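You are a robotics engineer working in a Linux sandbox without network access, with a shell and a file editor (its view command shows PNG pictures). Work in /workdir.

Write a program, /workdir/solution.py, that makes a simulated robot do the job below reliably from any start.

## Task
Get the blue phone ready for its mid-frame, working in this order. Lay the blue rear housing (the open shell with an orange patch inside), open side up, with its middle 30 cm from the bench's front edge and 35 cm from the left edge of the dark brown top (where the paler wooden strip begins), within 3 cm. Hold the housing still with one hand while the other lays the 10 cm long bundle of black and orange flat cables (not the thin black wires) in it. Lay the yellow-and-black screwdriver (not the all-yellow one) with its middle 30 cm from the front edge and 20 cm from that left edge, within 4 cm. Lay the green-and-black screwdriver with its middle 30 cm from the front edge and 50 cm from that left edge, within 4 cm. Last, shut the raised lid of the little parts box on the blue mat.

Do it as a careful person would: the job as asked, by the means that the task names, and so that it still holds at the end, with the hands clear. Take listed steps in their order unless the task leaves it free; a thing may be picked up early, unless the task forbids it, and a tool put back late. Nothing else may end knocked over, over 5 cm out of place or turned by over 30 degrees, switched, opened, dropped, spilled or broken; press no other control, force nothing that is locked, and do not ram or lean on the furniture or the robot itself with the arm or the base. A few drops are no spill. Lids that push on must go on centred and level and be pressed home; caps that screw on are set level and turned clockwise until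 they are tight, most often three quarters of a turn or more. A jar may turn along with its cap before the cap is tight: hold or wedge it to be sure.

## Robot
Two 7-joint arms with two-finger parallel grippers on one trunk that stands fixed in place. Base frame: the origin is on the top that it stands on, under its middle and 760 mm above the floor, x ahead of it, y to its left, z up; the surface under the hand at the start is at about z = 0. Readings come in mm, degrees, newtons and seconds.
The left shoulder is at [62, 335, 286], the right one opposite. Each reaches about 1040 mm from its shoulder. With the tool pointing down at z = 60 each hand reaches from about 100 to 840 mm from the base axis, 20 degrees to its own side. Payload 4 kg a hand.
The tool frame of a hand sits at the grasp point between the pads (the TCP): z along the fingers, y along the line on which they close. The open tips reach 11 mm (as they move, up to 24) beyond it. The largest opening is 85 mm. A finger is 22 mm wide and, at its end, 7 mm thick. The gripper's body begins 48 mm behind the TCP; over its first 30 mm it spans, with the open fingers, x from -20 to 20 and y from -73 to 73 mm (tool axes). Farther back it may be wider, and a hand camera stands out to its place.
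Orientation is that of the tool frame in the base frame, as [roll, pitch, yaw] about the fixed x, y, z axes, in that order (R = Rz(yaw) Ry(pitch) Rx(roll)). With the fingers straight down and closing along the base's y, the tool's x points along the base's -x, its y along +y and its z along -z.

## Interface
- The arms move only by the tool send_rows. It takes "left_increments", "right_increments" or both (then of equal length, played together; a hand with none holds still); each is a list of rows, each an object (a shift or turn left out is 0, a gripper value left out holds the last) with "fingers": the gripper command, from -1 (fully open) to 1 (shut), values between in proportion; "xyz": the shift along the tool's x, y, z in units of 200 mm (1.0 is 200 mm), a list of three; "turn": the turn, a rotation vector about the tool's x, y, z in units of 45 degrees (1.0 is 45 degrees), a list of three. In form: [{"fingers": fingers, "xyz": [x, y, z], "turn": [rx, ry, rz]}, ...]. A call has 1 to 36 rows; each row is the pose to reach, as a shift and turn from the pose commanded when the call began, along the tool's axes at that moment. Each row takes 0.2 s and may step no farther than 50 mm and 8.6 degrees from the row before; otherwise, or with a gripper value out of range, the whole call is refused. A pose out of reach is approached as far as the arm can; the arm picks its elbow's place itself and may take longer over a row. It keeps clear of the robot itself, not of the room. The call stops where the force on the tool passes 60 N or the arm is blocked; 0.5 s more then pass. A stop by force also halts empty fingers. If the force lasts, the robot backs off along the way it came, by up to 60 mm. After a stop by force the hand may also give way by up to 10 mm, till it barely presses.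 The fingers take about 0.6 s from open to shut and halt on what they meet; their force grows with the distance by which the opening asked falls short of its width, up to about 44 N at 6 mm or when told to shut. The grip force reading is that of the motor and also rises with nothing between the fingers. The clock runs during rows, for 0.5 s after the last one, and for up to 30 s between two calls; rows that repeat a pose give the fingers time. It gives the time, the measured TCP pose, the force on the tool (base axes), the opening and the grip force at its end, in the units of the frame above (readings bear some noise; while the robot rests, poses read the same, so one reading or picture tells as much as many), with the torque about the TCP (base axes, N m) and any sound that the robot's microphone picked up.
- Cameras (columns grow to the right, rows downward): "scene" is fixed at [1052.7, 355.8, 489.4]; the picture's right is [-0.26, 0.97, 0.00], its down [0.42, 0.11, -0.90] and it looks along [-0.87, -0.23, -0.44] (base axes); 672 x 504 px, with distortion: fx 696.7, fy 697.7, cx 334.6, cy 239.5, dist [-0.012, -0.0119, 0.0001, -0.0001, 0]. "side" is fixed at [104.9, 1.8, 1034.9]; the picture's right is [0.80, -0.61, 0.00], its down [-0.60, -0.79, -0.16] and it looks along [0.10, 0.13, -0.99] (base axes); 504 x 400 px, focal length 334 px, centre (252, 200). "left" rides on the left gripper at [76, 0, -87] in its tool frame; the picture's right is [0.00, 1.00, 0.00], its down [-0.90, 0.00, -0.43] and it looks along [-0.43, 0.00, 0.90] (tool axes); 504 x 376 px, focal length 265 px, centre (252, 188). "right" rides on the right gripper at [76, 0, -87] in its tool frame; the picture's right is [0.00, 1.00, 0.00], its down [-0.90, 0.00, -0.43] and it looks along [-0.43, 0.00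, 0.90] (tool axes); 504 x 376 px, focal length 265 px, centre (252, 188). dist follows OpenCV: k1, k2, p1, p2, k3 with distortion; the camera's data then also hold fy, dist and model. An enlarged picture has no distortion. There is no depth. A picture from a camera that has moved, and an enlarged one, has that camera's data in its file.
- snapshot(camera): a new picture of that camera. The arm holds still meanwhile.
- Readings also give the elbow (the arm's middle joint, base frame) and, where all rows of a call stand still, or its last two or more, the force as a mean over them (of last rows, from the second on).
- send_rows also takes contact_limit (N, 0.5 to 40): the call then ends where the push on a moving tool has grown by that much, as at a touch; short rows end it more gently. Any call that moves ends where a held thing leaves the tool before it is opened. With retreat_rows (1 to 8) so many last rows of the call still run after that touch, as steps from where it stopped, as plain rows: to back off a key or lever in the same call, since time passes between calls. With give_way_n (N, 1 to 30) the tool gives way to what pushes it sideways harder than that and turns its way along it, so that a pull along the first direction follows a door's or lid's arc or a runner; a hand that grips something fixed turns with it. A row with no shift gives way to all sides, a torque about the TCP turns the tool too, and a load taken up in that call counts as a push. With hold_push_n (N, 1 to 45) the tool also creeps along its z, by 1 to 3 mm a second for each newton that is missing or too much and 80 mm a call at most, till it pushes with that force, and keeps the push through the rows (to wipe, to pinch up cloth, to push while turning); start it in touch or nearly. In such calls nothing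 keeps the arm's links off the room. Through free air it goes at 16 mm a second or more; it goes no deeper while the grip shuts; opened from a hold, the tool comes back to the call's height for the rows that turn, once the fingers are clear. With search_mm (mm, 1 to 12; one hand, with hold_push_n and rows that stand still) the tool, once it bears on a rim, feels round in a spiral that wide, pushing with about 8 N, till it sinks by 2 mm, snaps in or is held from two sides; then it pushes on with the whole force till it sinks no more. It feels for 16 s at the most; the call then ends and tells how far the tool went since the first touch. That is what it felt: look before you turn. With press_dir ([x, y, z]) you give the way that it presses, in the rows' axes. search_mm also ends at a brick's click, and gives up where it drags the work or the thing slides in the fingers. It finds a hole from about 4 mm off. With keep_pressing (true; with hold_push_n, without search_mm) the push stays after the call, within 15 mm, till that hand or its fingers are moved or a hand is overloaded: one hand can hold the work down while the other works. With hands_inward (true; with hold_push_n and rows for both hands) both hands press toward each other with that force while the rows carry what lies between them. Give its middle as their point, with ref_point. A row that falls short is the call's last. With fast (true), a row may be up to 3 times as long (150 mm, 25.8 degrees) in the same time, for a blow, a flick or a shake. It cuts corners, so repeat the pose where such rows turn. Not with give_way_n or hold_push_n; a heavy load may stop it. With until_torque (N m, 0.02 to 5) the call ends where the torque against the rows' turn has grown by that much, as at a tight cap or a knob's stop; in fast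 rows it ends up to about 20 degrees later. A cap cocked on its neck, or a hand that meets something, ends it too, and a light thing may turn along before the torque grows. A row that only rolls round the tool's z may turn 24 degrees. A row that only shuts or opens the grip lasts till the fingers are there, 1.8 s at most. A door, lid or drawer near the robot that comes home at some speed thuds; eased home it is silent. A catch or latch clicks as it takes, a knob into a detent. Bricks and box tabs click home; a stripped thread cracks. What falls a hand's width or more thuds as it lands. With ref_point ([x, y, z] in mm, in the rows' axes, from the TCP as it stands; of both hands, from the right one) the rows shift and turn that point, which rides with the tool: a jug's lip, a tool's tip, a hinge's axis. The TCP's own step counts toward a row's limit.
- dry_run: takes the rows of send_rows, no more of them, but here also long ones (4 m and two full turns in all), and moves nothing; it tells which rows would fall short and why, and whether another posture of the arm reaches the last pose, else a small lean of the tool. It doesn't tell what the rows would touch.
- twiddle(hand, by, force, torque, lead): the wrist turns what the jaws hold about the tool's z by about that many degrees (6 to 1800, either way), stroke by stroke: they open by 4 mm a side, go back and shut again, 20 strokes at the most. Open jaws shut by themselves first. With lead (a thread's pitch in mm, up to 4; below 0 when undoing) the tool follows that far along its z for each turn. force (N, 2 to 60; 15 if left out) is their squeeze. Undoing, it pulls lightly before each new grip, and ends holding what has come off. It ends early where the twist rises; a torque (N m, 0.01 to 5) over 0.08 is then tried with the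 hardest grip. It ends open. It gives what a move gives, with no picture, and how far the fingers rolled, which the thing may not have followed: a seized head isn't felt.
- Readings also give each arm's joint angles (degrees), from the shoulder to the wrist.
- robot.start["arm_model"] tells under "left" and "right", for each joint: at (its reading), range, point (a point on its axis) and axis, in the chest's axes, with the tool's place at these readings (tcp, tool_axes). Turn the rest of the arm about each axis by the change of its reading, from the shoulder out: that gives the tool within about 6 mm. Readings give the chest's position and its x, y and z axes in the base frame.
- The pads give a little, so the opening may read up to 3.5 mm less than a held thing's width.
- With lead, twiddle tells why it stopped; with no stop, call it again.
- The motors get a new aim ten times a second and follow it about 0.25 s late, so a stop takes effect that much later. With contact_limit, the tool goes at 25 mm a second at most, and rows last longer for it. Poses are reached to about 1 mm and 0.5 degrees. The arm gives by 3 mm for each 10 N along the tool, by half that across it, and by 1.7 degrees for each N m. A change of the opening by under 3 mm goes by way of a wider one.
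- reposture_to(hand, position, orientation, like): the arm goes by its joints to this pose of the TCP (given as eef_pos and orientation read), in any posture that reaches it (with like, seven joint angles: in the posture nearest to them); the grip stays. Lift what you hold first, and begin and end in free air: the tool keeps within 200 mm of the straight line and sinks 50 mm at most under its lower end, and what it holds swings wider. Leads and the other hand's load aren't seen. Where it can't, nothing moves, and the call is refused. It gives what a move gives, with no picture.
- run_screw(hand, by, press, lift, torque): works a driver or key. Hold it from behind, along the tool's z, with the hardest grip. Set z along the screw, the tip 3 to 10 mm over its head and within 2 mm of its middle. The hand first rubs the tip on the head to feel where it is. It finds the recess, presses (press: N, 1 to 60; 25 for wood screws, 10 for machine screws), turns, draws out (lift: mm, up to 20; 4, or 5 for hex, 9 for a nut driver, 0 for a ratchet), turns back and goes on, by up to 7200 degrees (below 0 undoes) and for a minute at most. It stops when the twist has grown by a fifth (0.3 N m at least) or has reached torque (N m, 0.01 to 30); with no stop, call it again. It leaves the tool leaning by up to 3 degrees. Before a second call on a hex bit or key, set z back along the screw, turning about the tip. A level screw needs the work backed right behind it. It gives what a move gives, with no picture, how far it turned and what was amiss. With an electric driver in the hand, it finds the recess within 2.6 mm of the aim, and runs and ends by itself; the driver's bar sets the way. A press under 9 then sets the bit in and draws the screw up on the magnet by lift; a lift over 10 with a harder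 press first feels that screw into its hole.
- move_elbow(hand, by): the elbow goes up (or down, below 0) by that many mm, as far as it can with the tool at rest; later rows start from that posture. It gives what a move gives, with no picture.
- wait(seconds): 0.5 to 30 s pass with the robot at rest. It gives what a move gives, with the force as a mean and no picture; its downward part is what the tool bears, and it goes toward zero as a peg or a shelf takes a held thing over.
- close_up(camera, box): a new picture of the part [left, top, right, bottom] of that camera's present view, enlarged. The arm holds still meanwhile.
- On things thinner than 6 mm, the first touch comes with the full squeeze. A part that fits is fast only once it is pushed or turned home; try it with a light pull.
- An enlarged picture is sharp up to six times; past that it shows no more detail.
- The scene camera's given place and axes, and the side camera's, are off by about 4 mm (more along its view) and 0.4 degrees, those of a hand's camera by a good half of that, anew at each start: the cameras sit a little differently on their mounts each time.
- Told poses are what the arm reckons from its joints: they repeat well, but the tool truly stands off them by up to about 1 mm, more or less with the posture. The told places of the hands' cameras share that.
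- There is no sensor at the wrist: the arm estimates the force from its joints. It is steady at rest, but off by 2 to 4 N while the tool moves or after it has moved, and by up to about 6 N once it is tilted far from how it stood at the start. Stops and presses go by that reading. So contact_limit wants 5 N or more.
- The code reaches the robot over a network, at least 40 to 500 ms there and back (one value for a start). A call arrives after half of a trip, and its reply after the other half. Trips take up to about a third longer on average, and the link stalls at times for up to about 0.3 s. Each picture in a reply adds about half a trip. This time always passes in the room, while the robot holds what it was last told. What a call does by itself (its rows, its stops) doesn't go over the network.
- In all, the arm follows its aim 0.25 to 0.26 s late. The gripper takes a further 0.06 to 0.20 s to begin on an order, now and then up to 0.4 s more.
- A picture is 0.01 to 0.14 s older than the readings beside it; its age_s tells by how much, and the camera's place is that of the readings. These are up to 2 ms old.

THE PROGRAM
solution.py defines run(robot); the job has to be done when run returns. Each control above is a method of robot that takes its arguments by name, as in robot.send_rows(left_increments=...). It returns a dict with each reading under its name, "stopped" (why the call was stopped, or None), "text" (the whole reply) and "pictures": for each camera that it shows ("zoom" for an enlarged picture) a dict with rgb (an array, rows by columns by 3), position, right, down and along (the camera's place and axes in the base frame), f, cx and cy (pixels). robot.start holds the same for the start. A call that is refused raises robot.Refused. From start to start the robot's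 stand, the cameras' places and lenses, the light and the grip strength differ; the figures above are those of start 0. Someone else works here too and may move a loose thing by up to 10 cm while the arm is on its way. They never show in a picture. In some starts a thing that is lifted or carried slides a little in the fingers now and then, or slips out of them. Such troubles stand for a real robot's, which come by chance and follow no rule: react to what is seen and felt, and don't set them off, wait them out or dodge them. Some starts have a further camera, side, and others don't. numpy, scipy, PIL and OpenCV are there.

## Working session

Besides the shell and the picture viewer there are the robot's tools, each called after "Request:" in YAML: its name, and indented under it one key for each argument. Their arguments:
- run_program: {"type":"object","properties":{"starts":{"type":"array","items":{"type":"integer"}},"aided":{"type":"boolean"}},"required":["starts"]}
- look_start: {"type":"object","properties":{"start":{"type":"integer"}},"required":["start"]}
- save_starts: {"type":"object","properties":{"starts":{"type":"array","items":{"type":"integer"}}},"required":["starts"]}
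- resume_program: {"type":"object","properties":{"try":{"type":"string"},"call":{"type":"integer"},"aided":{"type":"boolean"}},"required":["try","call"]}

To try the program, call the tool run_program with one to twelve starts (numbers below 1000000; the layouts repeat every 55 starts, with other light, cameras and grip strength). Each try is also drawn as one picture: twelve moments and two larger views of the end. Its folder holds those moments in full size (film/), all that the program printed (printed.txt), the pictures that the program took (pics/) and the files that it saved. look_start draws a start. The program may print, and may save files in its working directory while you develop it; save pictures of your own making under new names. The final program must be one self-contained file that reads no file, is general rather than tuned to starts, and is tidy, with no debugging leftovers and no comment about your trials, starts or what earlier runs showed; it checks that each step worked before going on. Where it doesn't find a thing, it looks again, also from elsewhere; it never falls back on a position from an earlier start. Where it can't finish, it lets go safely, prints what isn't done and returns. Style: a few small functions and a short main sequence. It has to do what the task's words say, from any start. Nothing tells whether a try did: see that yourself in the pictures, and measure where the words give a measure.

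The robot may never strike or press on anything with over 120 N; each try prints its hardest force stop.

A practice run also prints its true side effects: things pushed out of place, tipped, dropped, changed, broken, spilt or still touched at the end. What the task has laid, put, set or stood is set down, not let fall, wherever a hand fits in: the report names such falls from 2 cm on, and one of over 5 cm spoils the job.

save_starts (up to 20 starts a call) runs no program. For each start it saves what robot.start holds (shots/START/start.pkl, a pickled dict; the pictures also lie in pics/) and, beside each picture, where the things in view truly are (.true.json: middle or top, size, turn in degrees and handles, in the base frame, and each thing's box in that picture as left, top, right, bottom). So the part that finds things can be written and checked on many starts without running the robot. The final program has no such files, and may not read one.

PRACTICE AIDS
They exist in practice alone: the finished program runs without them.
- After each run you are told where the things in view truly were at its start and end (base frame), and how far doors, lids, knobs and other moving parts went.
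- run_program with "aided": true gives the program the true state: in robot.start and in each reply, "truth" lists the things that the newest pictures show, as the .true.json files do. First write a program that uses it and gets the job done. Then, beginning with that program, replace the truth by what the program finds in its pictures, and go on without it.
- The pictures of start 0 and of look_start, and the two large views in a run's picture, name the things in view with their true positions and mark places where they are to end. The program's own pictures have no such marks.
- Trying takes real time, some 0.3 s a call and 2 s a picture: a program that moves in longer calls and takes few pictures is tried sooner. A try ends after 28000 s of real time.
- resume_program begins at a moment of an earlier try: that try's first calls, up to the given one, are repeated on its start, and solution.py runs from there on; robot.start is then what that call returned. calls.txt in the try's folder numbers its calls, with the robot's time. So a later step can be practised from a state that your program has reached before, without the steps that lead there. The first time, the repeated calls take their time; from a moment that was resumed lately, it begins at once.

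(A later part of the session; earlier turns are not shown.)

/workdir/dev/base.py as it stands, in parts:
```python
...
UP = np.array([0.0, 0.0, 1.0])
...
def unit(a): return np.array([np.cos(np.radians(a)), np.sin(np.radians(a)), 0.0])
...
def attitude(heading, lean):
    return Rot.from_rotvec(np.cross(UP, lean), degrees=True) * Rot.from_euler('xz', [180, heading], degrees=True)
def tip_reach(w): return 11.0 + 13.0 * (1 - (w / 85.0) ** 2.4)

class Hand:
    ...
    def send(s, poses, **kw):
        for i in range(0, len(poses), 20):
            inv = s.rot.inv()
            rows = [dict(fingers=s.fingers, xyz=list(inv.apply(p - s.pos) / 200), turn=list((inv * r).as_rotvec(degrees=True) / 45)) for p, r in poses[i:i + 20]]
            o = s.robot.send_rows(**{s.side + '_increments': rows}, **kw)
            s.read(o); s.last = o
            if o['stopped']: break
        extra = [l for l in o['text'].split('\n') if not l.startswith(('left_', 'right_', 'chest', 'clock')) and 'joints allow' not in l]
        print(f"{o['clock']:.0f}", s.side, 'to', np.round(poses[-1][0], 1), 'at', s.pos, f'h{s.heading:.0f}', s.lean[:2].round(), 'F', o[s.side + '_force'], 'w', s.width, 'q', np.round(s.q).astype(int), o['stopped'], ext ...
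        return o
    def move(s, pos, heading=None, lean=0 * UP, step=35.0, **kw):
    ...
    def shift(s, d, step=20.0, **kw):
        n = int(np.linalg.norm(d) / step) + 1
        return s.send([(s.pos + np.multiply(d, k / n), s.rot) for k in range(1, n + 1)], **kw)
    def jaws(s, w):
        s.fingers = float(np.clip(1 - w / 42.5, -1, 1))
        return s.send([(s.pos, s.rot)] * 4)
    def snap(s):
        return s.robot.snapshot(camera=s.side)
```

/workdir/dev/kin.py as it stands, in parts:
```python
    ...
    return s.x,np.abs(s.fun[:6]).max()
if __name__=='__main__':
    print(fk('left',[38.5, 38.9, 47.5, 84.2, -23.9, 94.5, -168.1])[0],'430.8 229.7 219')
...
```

```bash
cd /workdir; cut -c1-230 runs/004_start0/printed.txt | head -48; ls runs/004_start0/pics/*.png
```

```text
5 left to [400. 520. 300.] at [400.1 519.9 299.9] h60 [-0.  0.] F [1.3, -1.0, -0.9] w 85.0 q [ -3  13  33  95  -7  74 -22] None []
12 right to [380. 100. 250.] at [379.7  99.6 250.1] h-0 [ 0. -0.] F [0.7, -1.2, -1.3] w 85.0 q [ 66  34  23  72 -13  77 -44] None []
14 right to [250. 100. 250.] at [249.2 100.3 250.9] h0 [15.  0.] F [2.8, -2.0, -1.4] w 85.0 q [ 69  30  19  79 -21  82 -47] None []
16 right to [249.2 100.3 250.9] at [249.7 100.1 250.7] h-0 [15.  0.] F [1.1, -3.1, -1.9] w 85.0 q [ 69  30  19  79 -21  82 -47] None []
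18 right to [170. 110.  35.] at [169.7 110.4  34.7] h0 [0. 0.] F [-0.1, -0.4, -0.2] w 85.0 q [ 88  42  18 105 -21  37 -57] None []
22 right to [169.7 110.4   4.7] at [169.5 110.4  10.7] h0 [0. 0.] F [-0.1, -0.4, 1.5] w 85.0 q [ 87  44  17 105 -22  33 -56] stopped in row 20 (right hand): the force on the tool changed by as much as was asked; the commanded pose
ft_gripper_width: 85.0 | left_gripper_force: 0.1 | left_joint angles: [-3.2, 12.7, 32.9, 95.1, -7.2, 74.3, -22.5] | left_elbow: [156.1, 341.8, 695.0] | right_eef_pos: [169.5, 110.4, 10.7] | right_orientation: [179.9, 0.4
25 right to [169.5 110.4  30.7] at [170.1 110.6  30.7] h0 [0. 0.] F [0.3, -1.7, -1.4] w 85.0 q [ 87  42  18 105 -21  36 -57] None []
26 right to [170.1 110.6  30.7] at [170.2 110.5  30.7] h0 [0. 0.] F [0.8, -1.4, -1.6] w 75.2 q [ 87  42  18 105 -21  36 -57] None []
28 right to [170. 110.  35.] at [169.3 109.9  35. ] h0 [-0. -0.] F [0.1, 0.3, -2.1] w 75.2 q [ 88  42  18 105 -20  36 -57] None []
32 right to [169.3 109.9   5. ] at [169.5 110.4  14.3] h0 [-0. -0.] F [-0.6, -0.7, 0.4] w 75.2 q [ 87  44  17 106 -21  34 -57] stopped in row 18 (right hand): the force on the tool changed by as much as was asked; the commanded po
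eft_gripper_width: 85.0 | left_gripper_force: 0.1 | left_joint angles: [-3.2, 12.7, 32.9, 95.1, -7.2, 74.3, -22.5] | left_elbow: [156.1, 341.8, 695.0] | right_eef_pos: [169.5, 110.4, 14.4] | right_orientation: [-180.0, -
34 right to [169.5 110.4  34.3] at [169.6 109.4  34.1] h0 [-0. -0.] F [-0.6, -2.5, -1.7] w 75.2 q [ 88  42  18 106 -20  36 -57] None []
36 right to [169.6 109.4  34.1] at [169.6 109.4  34.2] h0 [-0. -0.] F [-0.7, -3.0, -2.2] w 40.2 q [ 88  42  18 106 -20  36 -58] None []
37 right to [170. 110.  35.] at [169.4 110.4  35.1] h0 [-0. -0.] F [0.2, -1.9, -0.4] w 40.2 q [ 88  42  18 105 -20  36 -58] None []
40 right to [169.4 110.4   5.1] at [169.8 110.6  22.2] h0 [-0. -0.] F [0.8, -2.6, 1.8] w 40.2 q [ 88  43  17 105 -21  34 -57] stopped in row 11 (right hand): the force on the tool changed by as much as was asked; the commanded pos
eft_gripper_width: 85.0 | left_gripper_force: 0.1 | left_joint angles: [-3.2, 12.7, 32.9, 95.1, -7.2, 74.3, -22.5] | left_elbow: [156.1, 341.8, 695.0] | right_eef_pos: [169.8, 110.6, 22.2] | right_orientation: [-179.9, -
42 right to [169.8 110.6  42.2] at [170.3 110.4  42.5] h0 [-0. -0.] F [0.2, -2.6, -2.5] w 40.2 q [ 88  41  18 105 -20  37 -58] None []
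44 right to [170.3 110.4  42.5] at [170.  110.5  42.5] h0 [-0. -0.] F [-0.2, -1.9, -2.3] w 0.0 q [ 88  41  18 105 -20  37 -58] None []
45 right to [170. 110.  35.] at [170.5 109.9  35. ] h0 [0. 0.] F [-0.9, -1.8, 0.7] w 0.0 q [ 87  42  18 105 -20  36 -57] None []
48 right to [170.5 109.9   5. ] at [169.6 109.5  23.7] h0 [0. 0.] F [-0.3, -1.5, 2.2] w 0.0 q [ 87  43  17 105 -21  35 -57] stopped in row 11 (right hand): the force on the tool changed by as much as was asked; the commanded pose 
left_gripper_width: 85.0 | left_gripper_force: 0.2 | left_joint angles: [-3.2, 12.7, 32.9, 95.1, -7.2, 74.3, -22.5] | left_elbow: [156.1, 341.8, 695.0] | right_eef_pos: [169.6, 109.8, 23.8] | right_orientation: [-180.0, 
50 right to [169.6 109.5  43.7] at [169.9 110.1  43.8] h-0 [ 0. -0.] F [0.8, -1.8, -1.8] w 0.0 q [ 88  41  18 105 -20  38 -58] None []
52 right to [169.9 110.1  43.8] at [169.7 109.8  43.7] h0 [0. 0.] F [-0.5, -0.7, -0.4] w 85.0 q [ 88  41  18 105 -20  38 -58] None []
55 right to [314.  276.6 110. ] at [315.  276.1 109.3] h48 [0. 0.] F [0.3, -0.3, 0.0] w 85.0 q [ 70  58   7  48  -6  74 -16] None []
56 right to [314.  276.6  35. ] at [312.9 277.4  35.1] h48 [-0. -0.] F [0.2, -1.4, -1.2] w 85.0 q [ 70  62   7  53  -6  64 -16] None []
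61 right to [312.9 277.4   5.1] at [313.5 277.4  17.5] h48 [-0. -0.] F [-0.2, -2.5, -0.1] w 85.0 q [ 70  64   6  54  -6  63 -16] stopped in row 16 (right hand): the force on the tool changed by as much as was asked; the commanded 
62 right to [313.5 277.4  23. ] at [313.7 277.1  23.1] h48 [-0. -0.] F [0.0, -1.7, -1.8] w 85.0 q [ 70  63   6  54  -6  63 -16] None []
64 right to [313.7 277.1  23.1] at [313.6 277.4  23.2] h48 [-0. -0.] F [0.9, -1.4, 0.2] w 75.2 q [ 70  63   6  54  -6  63 -16] None []
65 right to [313.6 277.4  63.2] at [313.  277.   62.2] h48 [-0. -0.] F [1.0, -2.2, -1.0] w 75.2 q [ 70  60   6  52  -6  67 -16] None []
68 right to [122.6 114.7  55. ] at [123.9 115.   55.9] h-15 [-0.  0.] F [-0.8, -0.6, -1.2] w 74.9 q [ 96  39  21 105 -21  39 -78] None []
70 right to [123.9 115.   27.9] at [123.3 114.8  27.7] h-15 [ 0. -0.] F [1.1, -0.6, -0.8] w 74.9 q [ 94  42  19 106 -23  35 -76] None []
72 right to [123.3 114.8   7.7] at [123.9 115.2  18.3] h-15 [-0. -0.] F [-0.3, -2.5, 0.8] w 74.9 q [ 94  43  18 107 -23  33 -76] stopped in row 10 (right hand): the force on the tool changed by as much as was asked; the commanded 
74 right to [123.9 115.2  18.3] at [124.1 115.1  18.3] h-15 [ 0. -0.] F [-0.1, -2.7, 0.5] w 85.0 q [ 94  43  18 107 -23  34 -76] None []
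76 right to [124.1 115.1 118.3] at [123.2 114.9 119. ] h-15 [ 0. -0.] F [-0.6, -0.5, -1.1] w 85.0 q [ 98  33  23 102 -17  48 -81] None []
{'name': 'blue rear housing', 'centre': [141.0, 111.0, 4.0], 'size': [154.0, 75.0, 8.0], 'yaw': -15.0, 'tilt': 0, 'foot_top_z': [0.0, 8.0]}
85 right to [207.6  91.9  80. ] at [208.   92.   79.8] h165 [ 44. -12.] F [0.2, -2.1, -2.3] w 85.0 q [ 19  62 -48  92  -1  57 112] None []
86 right to [207.6  91.9  45. ] at [207.1  91.8  44.8] h165 [ 43. -12.] F [1.5, -0.6, 0.5] w 85.0 q [ 20  66 -46  92   1  53 113] None []
93 right to [207.1  91.8   4.8] at [207.3  91.4  14.9] h165 [ 43. -11.] F [-0.8, -1.1, 0.0] w 85.0 q [ 20  69 -45  91   2  51 114] stopped in row 4 (right hand): the force on the tool changed by as much as was asked; the commanded
94 right to [207.3  91.4  19.9] at [207.6  91.6  19.7] h165 [ 43. -11.] F [0.7, -1.2, -1.6] w 85.0 q [ 20  68 -45  91   2  52 114] None []
96 right to [207.6  91.6  19.7] at [207.6  92.   20.3] h165 [ 43. -11.] F [1.3, -1.2, 1.5] w 74.9 q [ 20  68 -45  91   2  52 114] None []
{'name': 'blue rear housing', 'centre': [140.0, 111.0, 4.0], 'size': [154.0, 75.0, 8.0], 'yaw': -15.0, 'tilt': 0, 'foot_top_z': [0.0, 8.0]}
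100 left to [518. 222. 130.] at [517.6 221.7 129.5] h93 [ 0. -0.] F [-0.8, 0.1, 0.0] w 85.0 q [ 31  35  27  97 -18  53 -90] None []
102 left to [517.6 221.7 129.5] at [517.5 222.1 129.6] h93 [ 0. -0.] F [-0.9, -0.7, -0.3] w 48.3 q [ 31  34  27  97 -19  53 -90] None []
103 left to [518. 222.  50.] at [519.  221.8  49.8] h93 [-0.  0.] F [-0.5, 0.2, 0.6] w 48.3 q [ 28  42  23 101 -24  41 -85] None []
107 left to [519.  221.8   9.8] at [519.3 221.6  29.3] h93 [-0.  0.] F [-0.7, 0.5, 2.3] w 48.3 q [ 27  44  22 102 -25  38 -84] stopped in row 17 (left hand): the force on the tool changed by as much as was asked; the commanded pos
108 left to [519.3 221.6  33.3] at [518.4 221.9  33.1] h93 [-0.  0.] F [0.8, 0.4, -1.4] w 48.3 q [ 27  44  22 102 -24  39 -84] None []
110 left to [518.4 221.9  33.1] at [519.6 221.7  34.6] h93 [-0.  0.] F [1.5, 0.9, 0.8] w 25.5 q [ 27  44  22 102 -24  39 -85] None []
runs/004_start0/pics/000_left.png
runs/004_start0/pics/000_right.png
runs/004_start0/pics/000_scene.png
runs/004_start0/pics/000_side.png
runs/004_start0/pics/005_right.png
runs/004_start0/pics/007_right.png
runs/004_start0/pics/037_right.png
runs/004_start0/pics/040_right.png
runs/004_start0/pics/045_right.png
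runs/004_start0/pics/047_right.png
runs/004_start0/pics/055_right.png
runs/004_start0/pics/056_side.png
runs/004_start0/pics/060_right.png
runs/004_start0/pics/061_scene.png
runs/004_start0/pics/063_right.png
runs/004_start0/pics/069_right.png
runs/004_start0/pics/070_scene.png
runs/004_start0/pics/071_side.png
runs/004_start0/pics/073_left.png
runs/004_start0/pics/077_left.png
runs/004_start0/pics/080_left.png
runs/004_start0/pics/083_left.png
runs/004_start0/pics/085_left.png
runs/004_start0/pics/086_side.png
runs/004_start0/pics/094_left.png
runs/004_start0/pics/095_scene.png
runs/004_start0/pics/096_side.png
runs/004_start0/pics/098_left.png
runs/004_start0/pics/099_right.png
runs/004_start0/pics/103_left.png
runs/004_start0/pics/104_side.png
runs/004_start0/pics/105_side.png
```

View /workdir/runs/004_start0/film.png

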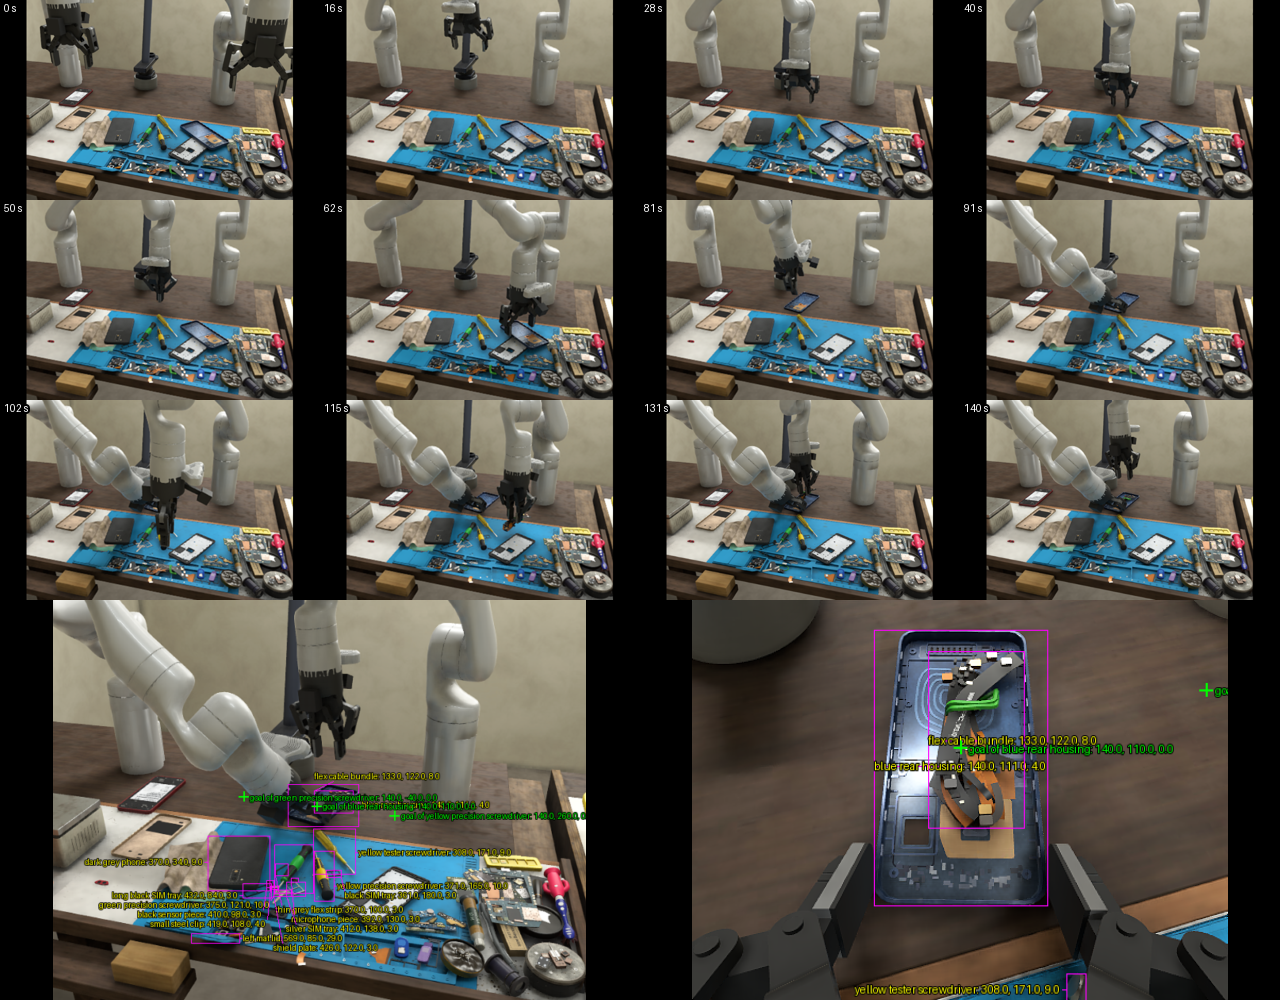

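```bash
cd /workdir; cat > dev/mont.py <<'E'
import cv2,numpy as np,sys
def mont(paths,out,cols=3,w=504,h=376):
    ims=[]
    for p in paths:
        i=cv2.imread(p) if isinstance(p,str) else p
        s=min(w/i.shape[1],h/i.shape[0]); i=cv2.resize(i,None,fx=s,fy=s,interpolation=cv2.INTER_AREA if s<1 else cv2.INTER_CUBIC)
        c=np.zeros((h,w,3),np.uint8); c[:i.shape[0],:i.shape[1]]=i[:h,:w]
        if isinstance(p,str): cv2.putText(c,p.split('/')[-1][:-4],(3,14),0,0.5,(0,255,255),1)
        ims.append(c)
    while len(ims)%cols: ims.append(np.zeros((h,w,3),np.uint8))
    cv2.imwrite(out,np.vstack([np.hstack(ims[i:i+cols]) for i in range(0,len(ims),cols)]))
if __name__=='__main__':
    d=sys.argv[1]; mont([f'{d}/pics/{n}.png' for n in sys.argv[2:]],'/workdir/v/a.png')
E
python3 dev/mont.py runs/004_start0 005_right 007_right 037_right 040_right 045_right 063_right 073_left 077_left 080_left 085_left 094_left 099_right
```

```text
(no output)
```

View /workdir/v/a.png

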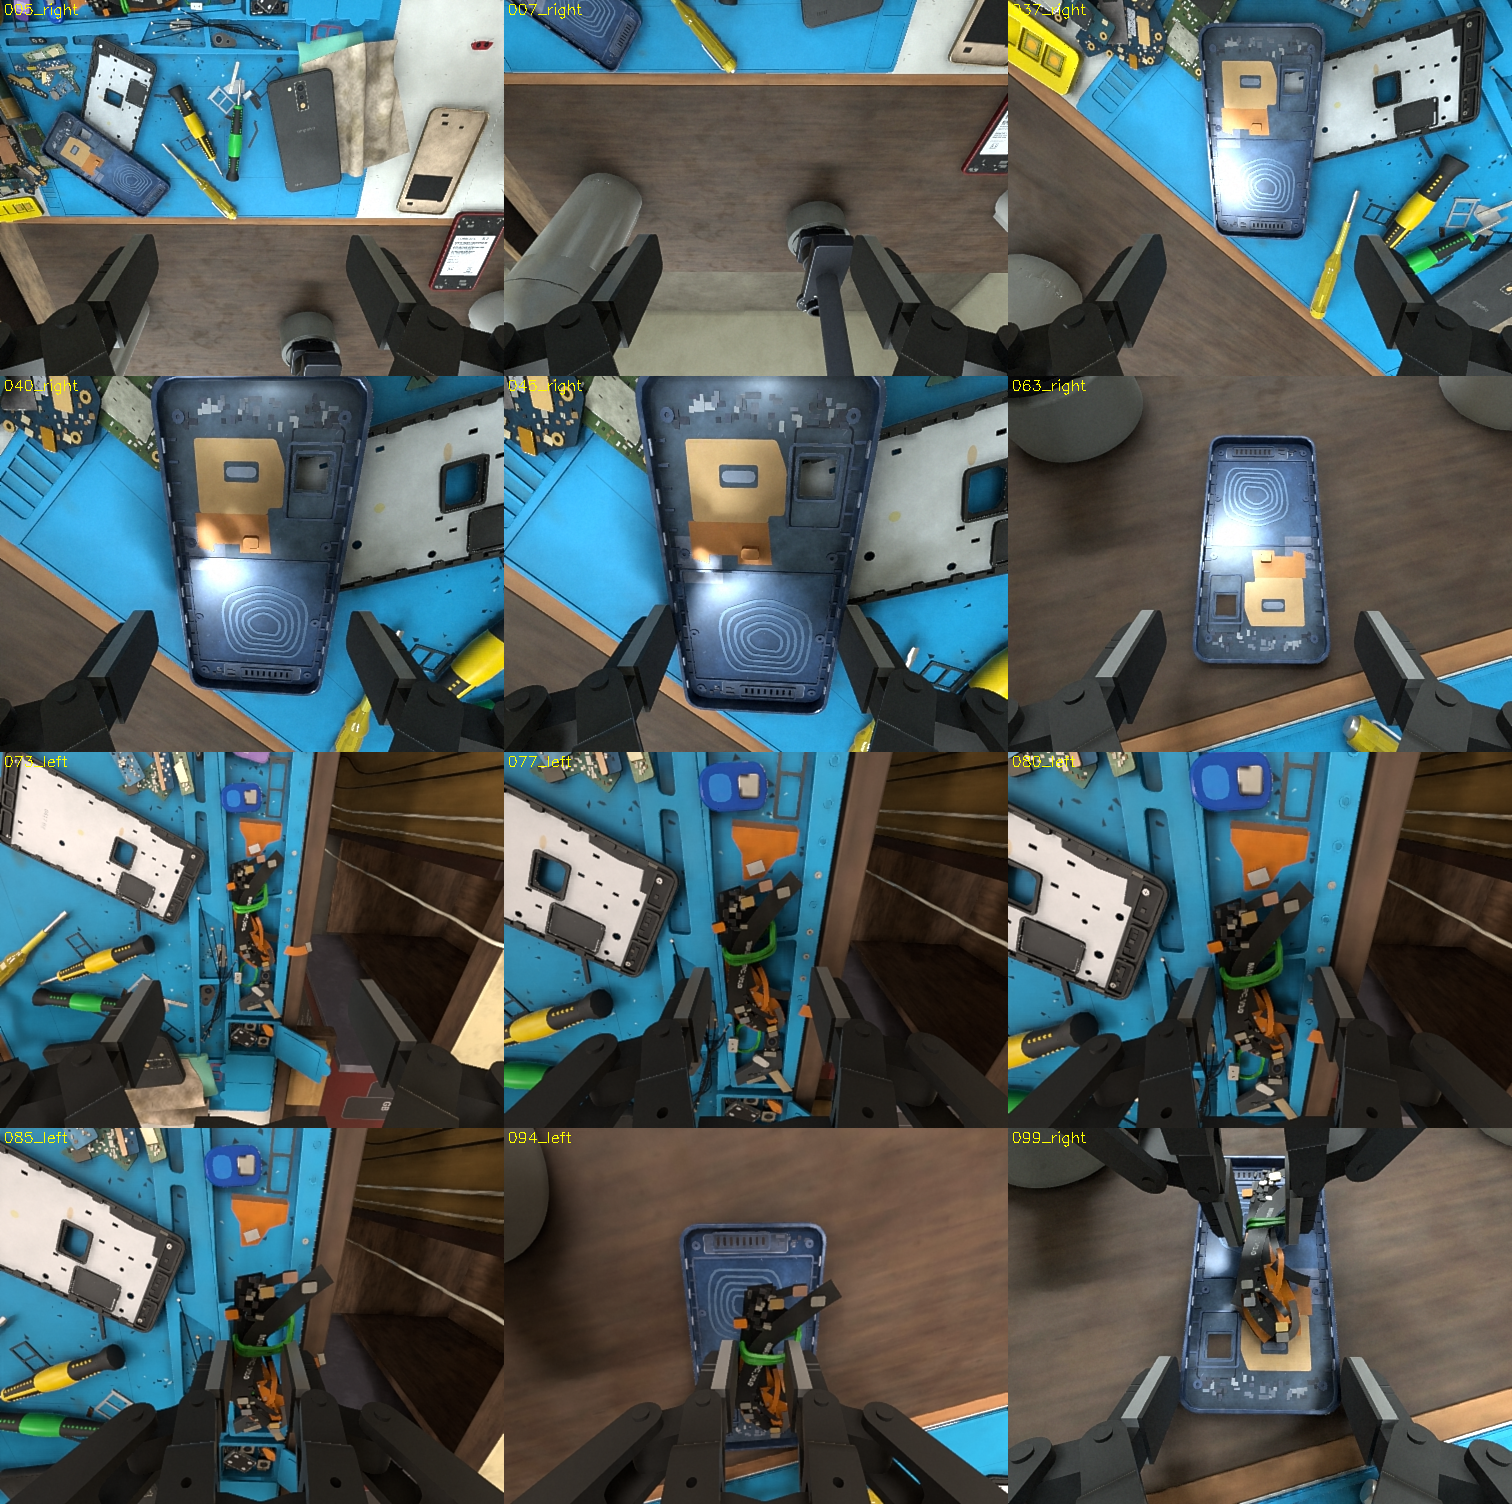

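```bash
cd /workdir; ls runs/004_start0/pics | tail -8; cat > dev/e3.py <<'E'
def truth(robot, name, cam='side'):
    return [t for t in robot.snapshot(camera=cam)['truth'] if t['name'] == name][0]

def zoom(hand, pos, heading):
    hand.move(pos - 31 * unit(heading) + 0 * UP, heading, -25 * unit(heading))
    hand.robot.close_up(camera=hand.side, box=[126, 94, 378, 282])

def run(robot):
    L, R = Hand(robot, 'left'), Hand(robot, 'right')
    T = {t['name']: t for t in robot.start['truth']}
    b = T['repair bench']['top']; G = np.array([b[0] - 54, b[1] + 292, 0.0])
    L.move((400, 520, 300), 60)
    R.move((380, 0, 250), 0)
    for name, goal, lean in (('yellow precision screwdriver', G + [0, 150, 0], 10 * unit(-90)), ('green precision screwdriver', G - [0, 150, 0], 0 * UP)):
        t = T[name]; c = np.array(t['centre']) - 12 * unit(t['yaw']); c[2] = 0
        h = t['yaw'] if abs(t['yaw']) < 90 else t['yaw'] + 180
        off = np.dot(c - t['centre'], unit(h))
        R.move(c + 110 * UP, h); R.snap(); robot.close_up(camera='right', box=[126, 94, 378, 282])
        R.jaws(38)
        R.move(c + 55 * UP, h); R.snap()
        R.move(c + 20 * UP, h, step=1.5, contact_limit=6)
        R.shift(2.5 * UP); R.jaws(0); R.snap()
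        R.shift(40 * UP)
        print(truth(robot, name, 'right'))
        R.move(goal + [off, 0, 65], 0, lean); R.snap(); robot.snapshot(camera='scene')
        R.move(goal + [off, 0, 18], 0, lean, step=1.5, contact_limit=6)
        print(truth(robot, name, 'right'))
        R.jaws(36); R.shift(90 * UP)
        print(truth(robot, name, 'right'))
        robot.wait(seconds=5)
        print(truth(robot, name, 'right'))
    R.move((330, -150, 300), 0)
    t = T['left mat lid']; P = np.array([t['pivot'][0], t['centre'][1], t['pivot'][2]])
    L.move(P + 130 * UP, 0); L.snap(); robot.close_up(camera='left', box=[126, 94, 378, 282])
    L.move(P + [0, 0, 130], 90); L.snap()
    L.move(P + [0, 60, 60], 90, 20 * unit(90));  robot.close_up(camera='left', box=[126, 94, 378, 282])
    L.move(P + 130 * UP, 0)
    L.jaws(0)
    def tcp(a):
        a_ = np.radians(a)
        corner = np.array([-57 * np.cos(a_), 0, 57 * np.sin(a_) - 12]) if a >= 90 else np.array([-45 * np.cos(a_), 0, 45 * np.sin(a_)])
        return P + corner + [11 + 2 * np.sin(a_), 0, 24 + 2 * max(0, np.cos(a_))]
    L.move(tcp(142) + [14, 0, 50], 0); L.move(tcp(142) + [14, 0, 0], 0); L.snap()
    for a in range(142, 10, -16):
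        L.send([(tcp(x), attitude(0, 0 * UP)) for x in np.linspace(a, a - 16, 5)], contact_limit=10)
        print(a - 16, truth(robot, 'left mat lid', 'left')['now'])
    L.shift(-25 * UP, 1, contact_limit=6)
    print(truth(robot, 'left mat lid', 'left')['now'])
    L.shift(-5 * UP, 0.5, contact_limit=6)
    print(truth(robot, 'left mat lid', 'left')['now'])
    L.shift(90 * UP); L.jaws(85); robot.wait(seconds=3)
    print(truth(robot, 'left mat lid', 'left')['now'])
E
sed -i 's/(w \/ 85.0) \*\* 2.4/(w \/ 85.0) ** 2.6/' dev/base.py
sed -i "s/np.round(s.q).astype(int), o\['stopped'\], extra)/np.round(s.q).astype(int), [e[:110] for e in extra])/" dev/base.py
cat dev/base.py dev/e3.py > solution.py
```

```text
099_right.json
099_right.png
103_left.json
103_left.png
104_side.json
104_side.png
105_side.json
105_side.png
```

Request:
run_program:
  starts: [0]
  aided: true

```text
start 0: the program ran to its end; ended at 140 s after 90 calls; force stops 0; side effects: none; picture: runs/005_start0/film.png
truly, at the start (base frame, mm): blue rear housing middle [326.0, 290.0, 10.0], turned 48.0 degrees; repair bench top [194.0, -182.0, 0.0], turned -90.0 degrees; flex cable bundle middle [518.0, 222.0, 12.0], turned 93.0 degrees; yellow precision screwdriver middle [371.0, 165.0, 10.0], turned -156.0 degrees; green precision screwdriver middle [375.0, 121.0, 10.0], turned -6.0 degrees; left mat lid middle [569.0, 85.0, 29.0], turned to 142.0 degrees (shut 0.0, open 142.0); alcohol spray bottle trigger middle [510.0, -214.0, 180.0], turned to -0.0 degrees (shut 0.0, open 20.0); earpiece speaker middle [516.0, 468.0, 33.0], turned -19.0 degrees; small shield can middle [499.0, 473.0, 28.0], turned -78.0 degrees; earpiece speaker middle [515.0, 470.0, 29.0],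 turned -29.0 degrees; rusty vibration motor middle [496.0, 484.0, 30.0], turned -163.0 degrees; syringe cap middle [478.0, 400.0, 12.0], turned -90.0 degrees; small shield can middle [489.0, 496.0, 28.0], turned -48.0 degrees; burnt flux tin middle [509.0, 379.0, 12.0], turned -90.0 degrees; small shield can middle [501.0, 499.0, 28.0], turned -24.0 degrees; solder wire spool middle [525.0, 430.0, 14.0], turned -138.0 degrees
truly, at the end (base frame, mm): blue rear housing middle [326.0, 290.0, 10.0], turned 48.0 degrees; repair bench top [194.0, -182.0, 0.0], turned -90.0 degrees; flex cable bundle middle [518.0, 222.0, 12.0], turned 93.0 degrees; yellow precision screwdriver middle [138.0, 265.0, 8.0], turned -179.0 degrees; green precision screwdriver middle [141.0, -39.0, 8.0], turned 0.0 degrees; left mat lid middle [519.0, 85.0, 13.0], turned to 2.3 degrees (shut 0.0, open 142.0); large ringer speaker middle [513.0, 84.0, 8.0], turned -35.0 degrees; orange flex tab middle [538.0, 96.0, 9.0], turned 113.0 degrees; large camera module middle [519.0, 74.0, 4.0], turned -87.0 degrees; large camera module middle [519.0, 94.0, 4.0], turned -96.0 degrees; large camera module middle [505.0, 74.0, 4.0], turned -95.0 degrees; large camera module middle [505.0, 94.0, 4.0], turned -86.0 degrees; middle mat lid middle [519.0, 39.0, 12.0], turned to -0.0 degrees (shut 0.0, open 142.0); large camera module middle [534.0, 74.0, 4.0], turned -94.0 degrees; large camera module middle [534.0, 94.0, 4.0], turned -85.0 degrees; metal bracket strip middle [540.0, 123.0, 9.0], turned 122.0 degrees
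truly, parts that move: left mat lid turns from 0 (shut) to 142 (open) degrees: 142 at the start, 2.3 to 142 on the way, 2.3 at the end; alcohol spray bottle trigger turns from 0 (shut) to 20 (open) degrees: -0 at the start, -0 to -0 on the way, -0 at the end; right mat lid turns from 0 (shut) to 142 (open) degrees: -0 at the start, -0 to -0 on the way, -0 at the end; middle mat lid turns from 0 (shut) to 142 (open) degrees: -0 at the start, -0 to -0 on the way, -0 at the end
 48 -68] []
104 left to [547.  85. 142.] at [547.6  84.3 141.9] h-0 [0. 0.] F [0.4, 1.2, -0.9] w 85.0 q [ 30  40   6  79  -5  61 -23] []
106 left to [547.6  84.3 141.9] at [547.5  84.4 141.9] h0 [0. 0.] F [0.7, 1.0, -0.9] w 0.0 q [ 30  40   6  79  -5  61 -23] []
108 left to [618.1  85.  109.1] at [618.1  85.2 108.6] h-0 [-0. -0.] F [-1.4, 0.8, -0.8] w 0.0 q [ 27  50   6  65  -5  65 -20] []
109 left to [618.1  85.   59.1] at [617.9  85.6  59.8] h-0 [-0. -0.] F [-0.4, 0.2, -0.6] w 0.0 q [ 26  54   6  68  -6  59 -20] []
111 left to [593.1  85.   70.1] at [593.   84.7  70.2] h-0 [-0. -0.] F [-0.6, 1.4, -1.7] w 0.0 q [ 28  50   6  73  -5  56 -21] []
126 125.1
113 left to [579.4  85.   77.6] at [579.8  85.   77.3] h0 [0. 0.] F [0.4, 1.7, -0.4] w 0.0 q [ 28  49   6  76  -6  56 -22] []
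110 110.3
115 left to [564.   85.   80.9] at [564.3  84.9  81.5] h-0 [0. 0.] F [0.8, -0.1, -1.2] w 0.0 q [ 29  47   6  79  -5  55 -22] []
94 94.7
117 left to [550.6  85.   80.4] at [550.1  85.2  79.9] h-0 [-0. -0.] F [1.5, 0.0, -0.6] w 0.0 q [ 31  45   7  83  -6  52 -22] []
78 78.5
119 left to [538.6  85.   76.7] at [538.9  84.   77.5] h-0 [-0. -0.] F [0.4, 0.2, -0.6] w 0.0 q [ 31  44   7  85  -6  51 -22] []
62 64.4
121 left to [528.2  85.   69.8] at [527.5  85.8  68.8] h-0 [ 0. -0.] F [1.1, 0.0, 1.0] w 0.0 q [ 31  44   7  88  -6  49 -22] []
46 46.2
123 left to [520.   85.   60.2] at [520.4  84.8  60.2] h0 [-0.  0.] F [0.4, 1.4, -1.5] w 0.0 q [ 32  44   7  90  -7  46 -23] []
30 31.9
125 left to [514.8  85.   48.8] at [514.1  85.1  49.2] h0 [ 0. -0.] F [1.4, -0.1, -0.8] w 0.0 q [ 32  45   7  91  -7  45 -23] []
14 15.8
127 left to [513.   85.   36.4] at [514.2  85.1  38.3] h-0 [-0.  0.] F [0.6, 0.5, 5.2] w 0.0 q [ 32  46   6  92  -7  43 -22] []
-2 2.4
129 left to [514.2  85.1  13.3] at [514.2  85.1  38.3] h-0 [0. 0.] F [-0.3, 0.1, 2.6] w 0.0 q [ 32  46   6  92  -7  43 -22] ['stopped in row 5 (left hand): the force on the tool changed by as much as was asked; the commanded pose now li']
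2.4
132 left to [514.2  85.1  33.3] at [514.2  85.1  38.3] h-0 [0. 0.] F [-0.4, 0.0, 2.1] w 0.0 q [ 32  46   6  92  -7  43 -22] ['stopped in row 9 (left hand): the force on the tool changed by as much as was asked; the commanded pose now li']
2.3
134 left to [514.2  85.1 128.3] at [513.3  84.9 127.7] h-0 [-0.  0.] F [0.2, 0.7, -1.2] w 0.0 q [ 32  38   7  88  -5  55 -24] []
136 left to [513.3  84.9 127.7] at [513.5  84.9 127.5] h-0 [0. 0.] F [0.0, 0.4, -0.7] w 84.7 q [ 32  38   7  88  -5  55 -24] []
2.3
```

```bash
cd /workdir; cut -c1-200 runs/005_start0/printed.txt | head -34; ls runs/005_start0/pics/*.png | xargs -n1 basename | tr '\n' ' '; python3 dev/mont.py runs/005_start0 $(ls runs/005_start0/pics/*.png | xargs -n1 basename | sed 's/.png//' | grep -E 'zoom|scene' | tail -n +2) $(ls runs/005_start0/pics/*_left.png | xargs -n1 basename | sed 's/.png//' | sed -n '2,4p;$p'); tail -5 runs/005_start0/calls.txt
```

```text
5 left to [400. 520. 300.] at [400.1 519.9 299.9] h60 [-0.  0.] F [1.3, -1.0, -0.9] w 85.0 q [ -3  13  33  95  -7  74 -22] []
12 right to [380.   0. 250.] at [3.794e+02 2.000e-01 2.501e+02] h0 [ 0. -0.] F [2.0, -1.4, -1.1] w 85.0 q [ 61  24  22  88 -10  70 -37] []
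14 right to [382.  169.9 110. ] at [381.8 169.1 108.2] h24 [0. 0.] F [0.1, -2.0, -1.9] w 85.0 q [ 63  49  12  69 -10  63 -26] []
17 right to [381.8 169.1 108.2] at [381.9 168.9 108.7] h24 [0. 0.] F [0.5, -2.5, -1.7] w 37.4 q [ 63  49  12  69 -10  63 -26] []
18 right to [382.  169.9  55. ] at [382.1 170.5  55.8] h24 [0. 0.] F [-1.5, -1.5, -1.8] w 37.4 q [ 63  53  11  71 -11  57 -26] []
25 right to [382.  169.9  20. ] at [382.5 171.3  25.4] h24 [-0. -0.] F [1.5, -2.8, -0.2] w 37.4 q [ 63  55  12  72 -12  53 -25] ['stopped in row 5 (right hand): the force on the tool changed by as muc
26 right to [382.5 171.3  27.9] at [382.6 171.7  27.6] h24 [-0. -0.] F [0.4, -1.4, -1.6] w 37.4 q [ 63  55  12  72 -12  53 -25] []
28 right to [382.6 171.7  27.6] at [382.6 171.8  27.7] h24 [-0. -0.] F [-0.2, -0.7, -1.2] w 16.8 q [ 63  55  12  72 -12  53 -25] []
29 right to [382.6 171.8  67.7] at [382.5 170.9  67.6] h24 [-0. -0.] F [-0.3, -0.5, -2.3] w 16.8 q [ 63  52  12  71 -11  58 -26] []
{'name': 'yellow precision screwdriver', 'centre': [370.0, 166.0, 51.0], 'size': [125.0, 18.0, 18.0], 'yaw': -155.0, 'tilt': 3, 'foot_top_z': [41.0, 60.0]}
32 right to [152. 260.  65.] at [151.8 260.6  65.1] h0 [ -0. -10.] F [1.5, -0.4, -0.7] w 16.8 q [ 89  47  16  84 -21  41 -65] []
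40 right to [152. 260.  18.] at [152.6 260.   25.7] h0 [ -0. -10.] F [1.3, -2.5, 1.2] w 16.8 q [ 88  51  14  86 -22  37 -64] ['stopped in row 9 (right hand): the force on the tool changed by as much a
{'name': 'yellow precision screwdriver', 'centre': [138.0, 263.0, 9.0], 'size': [125.0, 18.0, 18.0], 'yaw': -179.0, 'tilt': 13, 'foot_top_z': [-2.0, 20.0]}
42 right to [152.6 260.   25.7] at [152.6 260.1  26.2] h0 [ -0. -10.] F [1.9, -1.4, 2.1] w 36.0 q [ 88  51  14  86 -22  37 -64] []
44 right to [152.6 260.1 116.2] at [152.8 259.9 115.4] h0 [ -0. -10.] F [0.7, -0.2, -0.8] w 36.0 q [ 90  43  17  82 -18  48 -67] []
{'name': 'yellow precision screwdriver', 'centre': [138.0, 265.0, 8.0], 'size': [125.0, 18.0, 18.0], 'yaw': -179.0, 'tilt': 1, 'foot_top_z': [-2.0, 18.0]}
{'name': 'yellow precision screwdriver', 'centre': [138.0, 265.0, 8.0], 'size': [125.0, 18.0, 18.0], 'yaw': -179.0, 'tilt': 1, 'foot_top_z': [-2.0, 18.0]}
52 right to [363.1 122.3 110. ] at [364.  121.8 108.7] h-6 [ 0. -0.] F [-1.4, -1.4, 0.2] w 36.0 q [ 66  43  18  82 -16  57 -50] []
54 right to [364.  121.8 108.7] at [363.6 122.2 109. ] h-6 [ 0. -0.] F [-0.8, -1.1, 0.0] w 38.1 q [ 66  43  18  82 -16  57 -50] []
56 right to [363.1 122.3  55. ] at [363.4 122.2  55.3] h-6 [0. 0.] F [-0.2, -0.6, -0.2] w 38.1 q [ 66  48  18  84 -18  51 -48] []
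62 right to [363.1 122.3  20. ] at [363.3 122.7  25.5] h-6 [0. 0.] F [-0.1, -3.0, 1.4] w 38.1 q [ 66  51  18  85 -18  48 -48] ['stopped in row 4 (right hand): the force on the tool changed by as much 
63 right to [363.3 122.7  28. ] at [361.7 122.   27.6] h-6 [0. 0.] F [0.2, -1.7, -1.4] w 38.1 q [ 66  50  18  85 -18  47 -48] []
65 right to [361.7 122.   27.6] at [361.8 122.   27.5] h-6 [0. 0.] F [0.2, -1.0, -1.4] w 16.8 q [ 66  50  18  85 -18  47 -48] []
66 right to [361.8 122.   67.5] at [362.2 121.9  67.9] h-6 [0. 0.] F [-0.2, -1.4, -2.3] w 16.8 q [ 67  47  19  84 -17  52 -49] []
{'name': 'green precision screwdriver', 'centre': [375.0, 121.0, 50.0], 'size': [125.0, 18.0, 18.0], 'yaw': -6.0, 'tilt': 2, 'foot_top_z': [40.0, 60.0]}
69 right to [128. -40.  65.] at [127.9 -39.5  64.2] h-0 [-0. -0.] F [1.2, 0.0, -1.9] w 16.8 q [ 89  26  15 133 -17  23 -59] []
77 right to [128. -40.  18.] at [128.4 -39.5  25.7] h-0 [-0. -0.] F [0.4, -1.6, 0.4] w 16.4 q [ 83  32   9 135 -21  14 -55] ['stopped in row 9 (right hand): the force on the tool changed by as much as
{'name': 'green precision screwdriver', 'centre': [141.0, -39.0, 8.0], 'size': [125.0, 18.0, 18.0], 'yaw': 0.0, 'tilt': 1, 'foot_top_z': [-2.0, 18.0]}
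79 right to [128.4 -39.5  25.7] at [128.3 -39.5  25.6] h-0 [-0. -0.] F [0.1, -2.1, -0.6] w 36.0 q [ 83  32   9 135 -21  14 -55] []
81 right to [128.3 -39.5 115.6] at [128.1 -38.8 116.2] h0 [-0. -0.] F [1.0, -2.0, -2.7] w 36.0 q [ 93  17  20 130 -11  34 -64] []
{'name': 'green precision screwdriver', 'centre': [141.0, -39.0, 8.0], 'size': [125.0, 18.0, 18.0], 'yaw': 0.0, 'tilt': 1, 'foot_top_z': [-2.0, 18.0]}
{'name': 'green precision screwdriver', 'centre': [141.0, -39.0, 8.0], 'size': [125.0, 18.0, 18.0], 'yaw': 0.0, 'tilt': 1, 'foot_top_z': [-2.0, 18.0]}
90 right to [ 330. -150.  300.] at [ 329.7 -150.8  299.1] h-0 [-0. -0.] F [0.4, -0.6, -1.3] w 36.0 q [ 67   3  36 106  -2  72 -31] []
93 left to [547.  85. 142.] at [546.8  85.1 141.7] h0 [0. 0.] F [1.5, 0.8, -1.3] w 85.0 q [ 30  40   6  79  -5  61 -23] []
000_left.png 000_right.png 000_scene.png 000_side.png 006_right.png 007_zoom.png 011_right.png 017_right.png 020_right.png 022_right.png 023_scene.png 027_right.png 030_right.png 033_right.png 035_right.png 036_zoom.png 040_right.png 046_right.png 048_right.png 051_right.png 052_scene.png 056_right.png 059_right.png 062_right.png 066_left.png 067_zoom.png 069_left.png 072_zoom.png 078_left.png 080_left.png 083_left.png 085_left.png 087_left.png 089_left.png 092_left.png 094_left.png 096_left.png 099_left.png 101_left.png 103_left.png 108_left.png 86 132.2 s snapshot
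87 133.9 s send_rows
88 136.0 s send_rows
89 139.7 s wait
90 139.9 s snapshot
```

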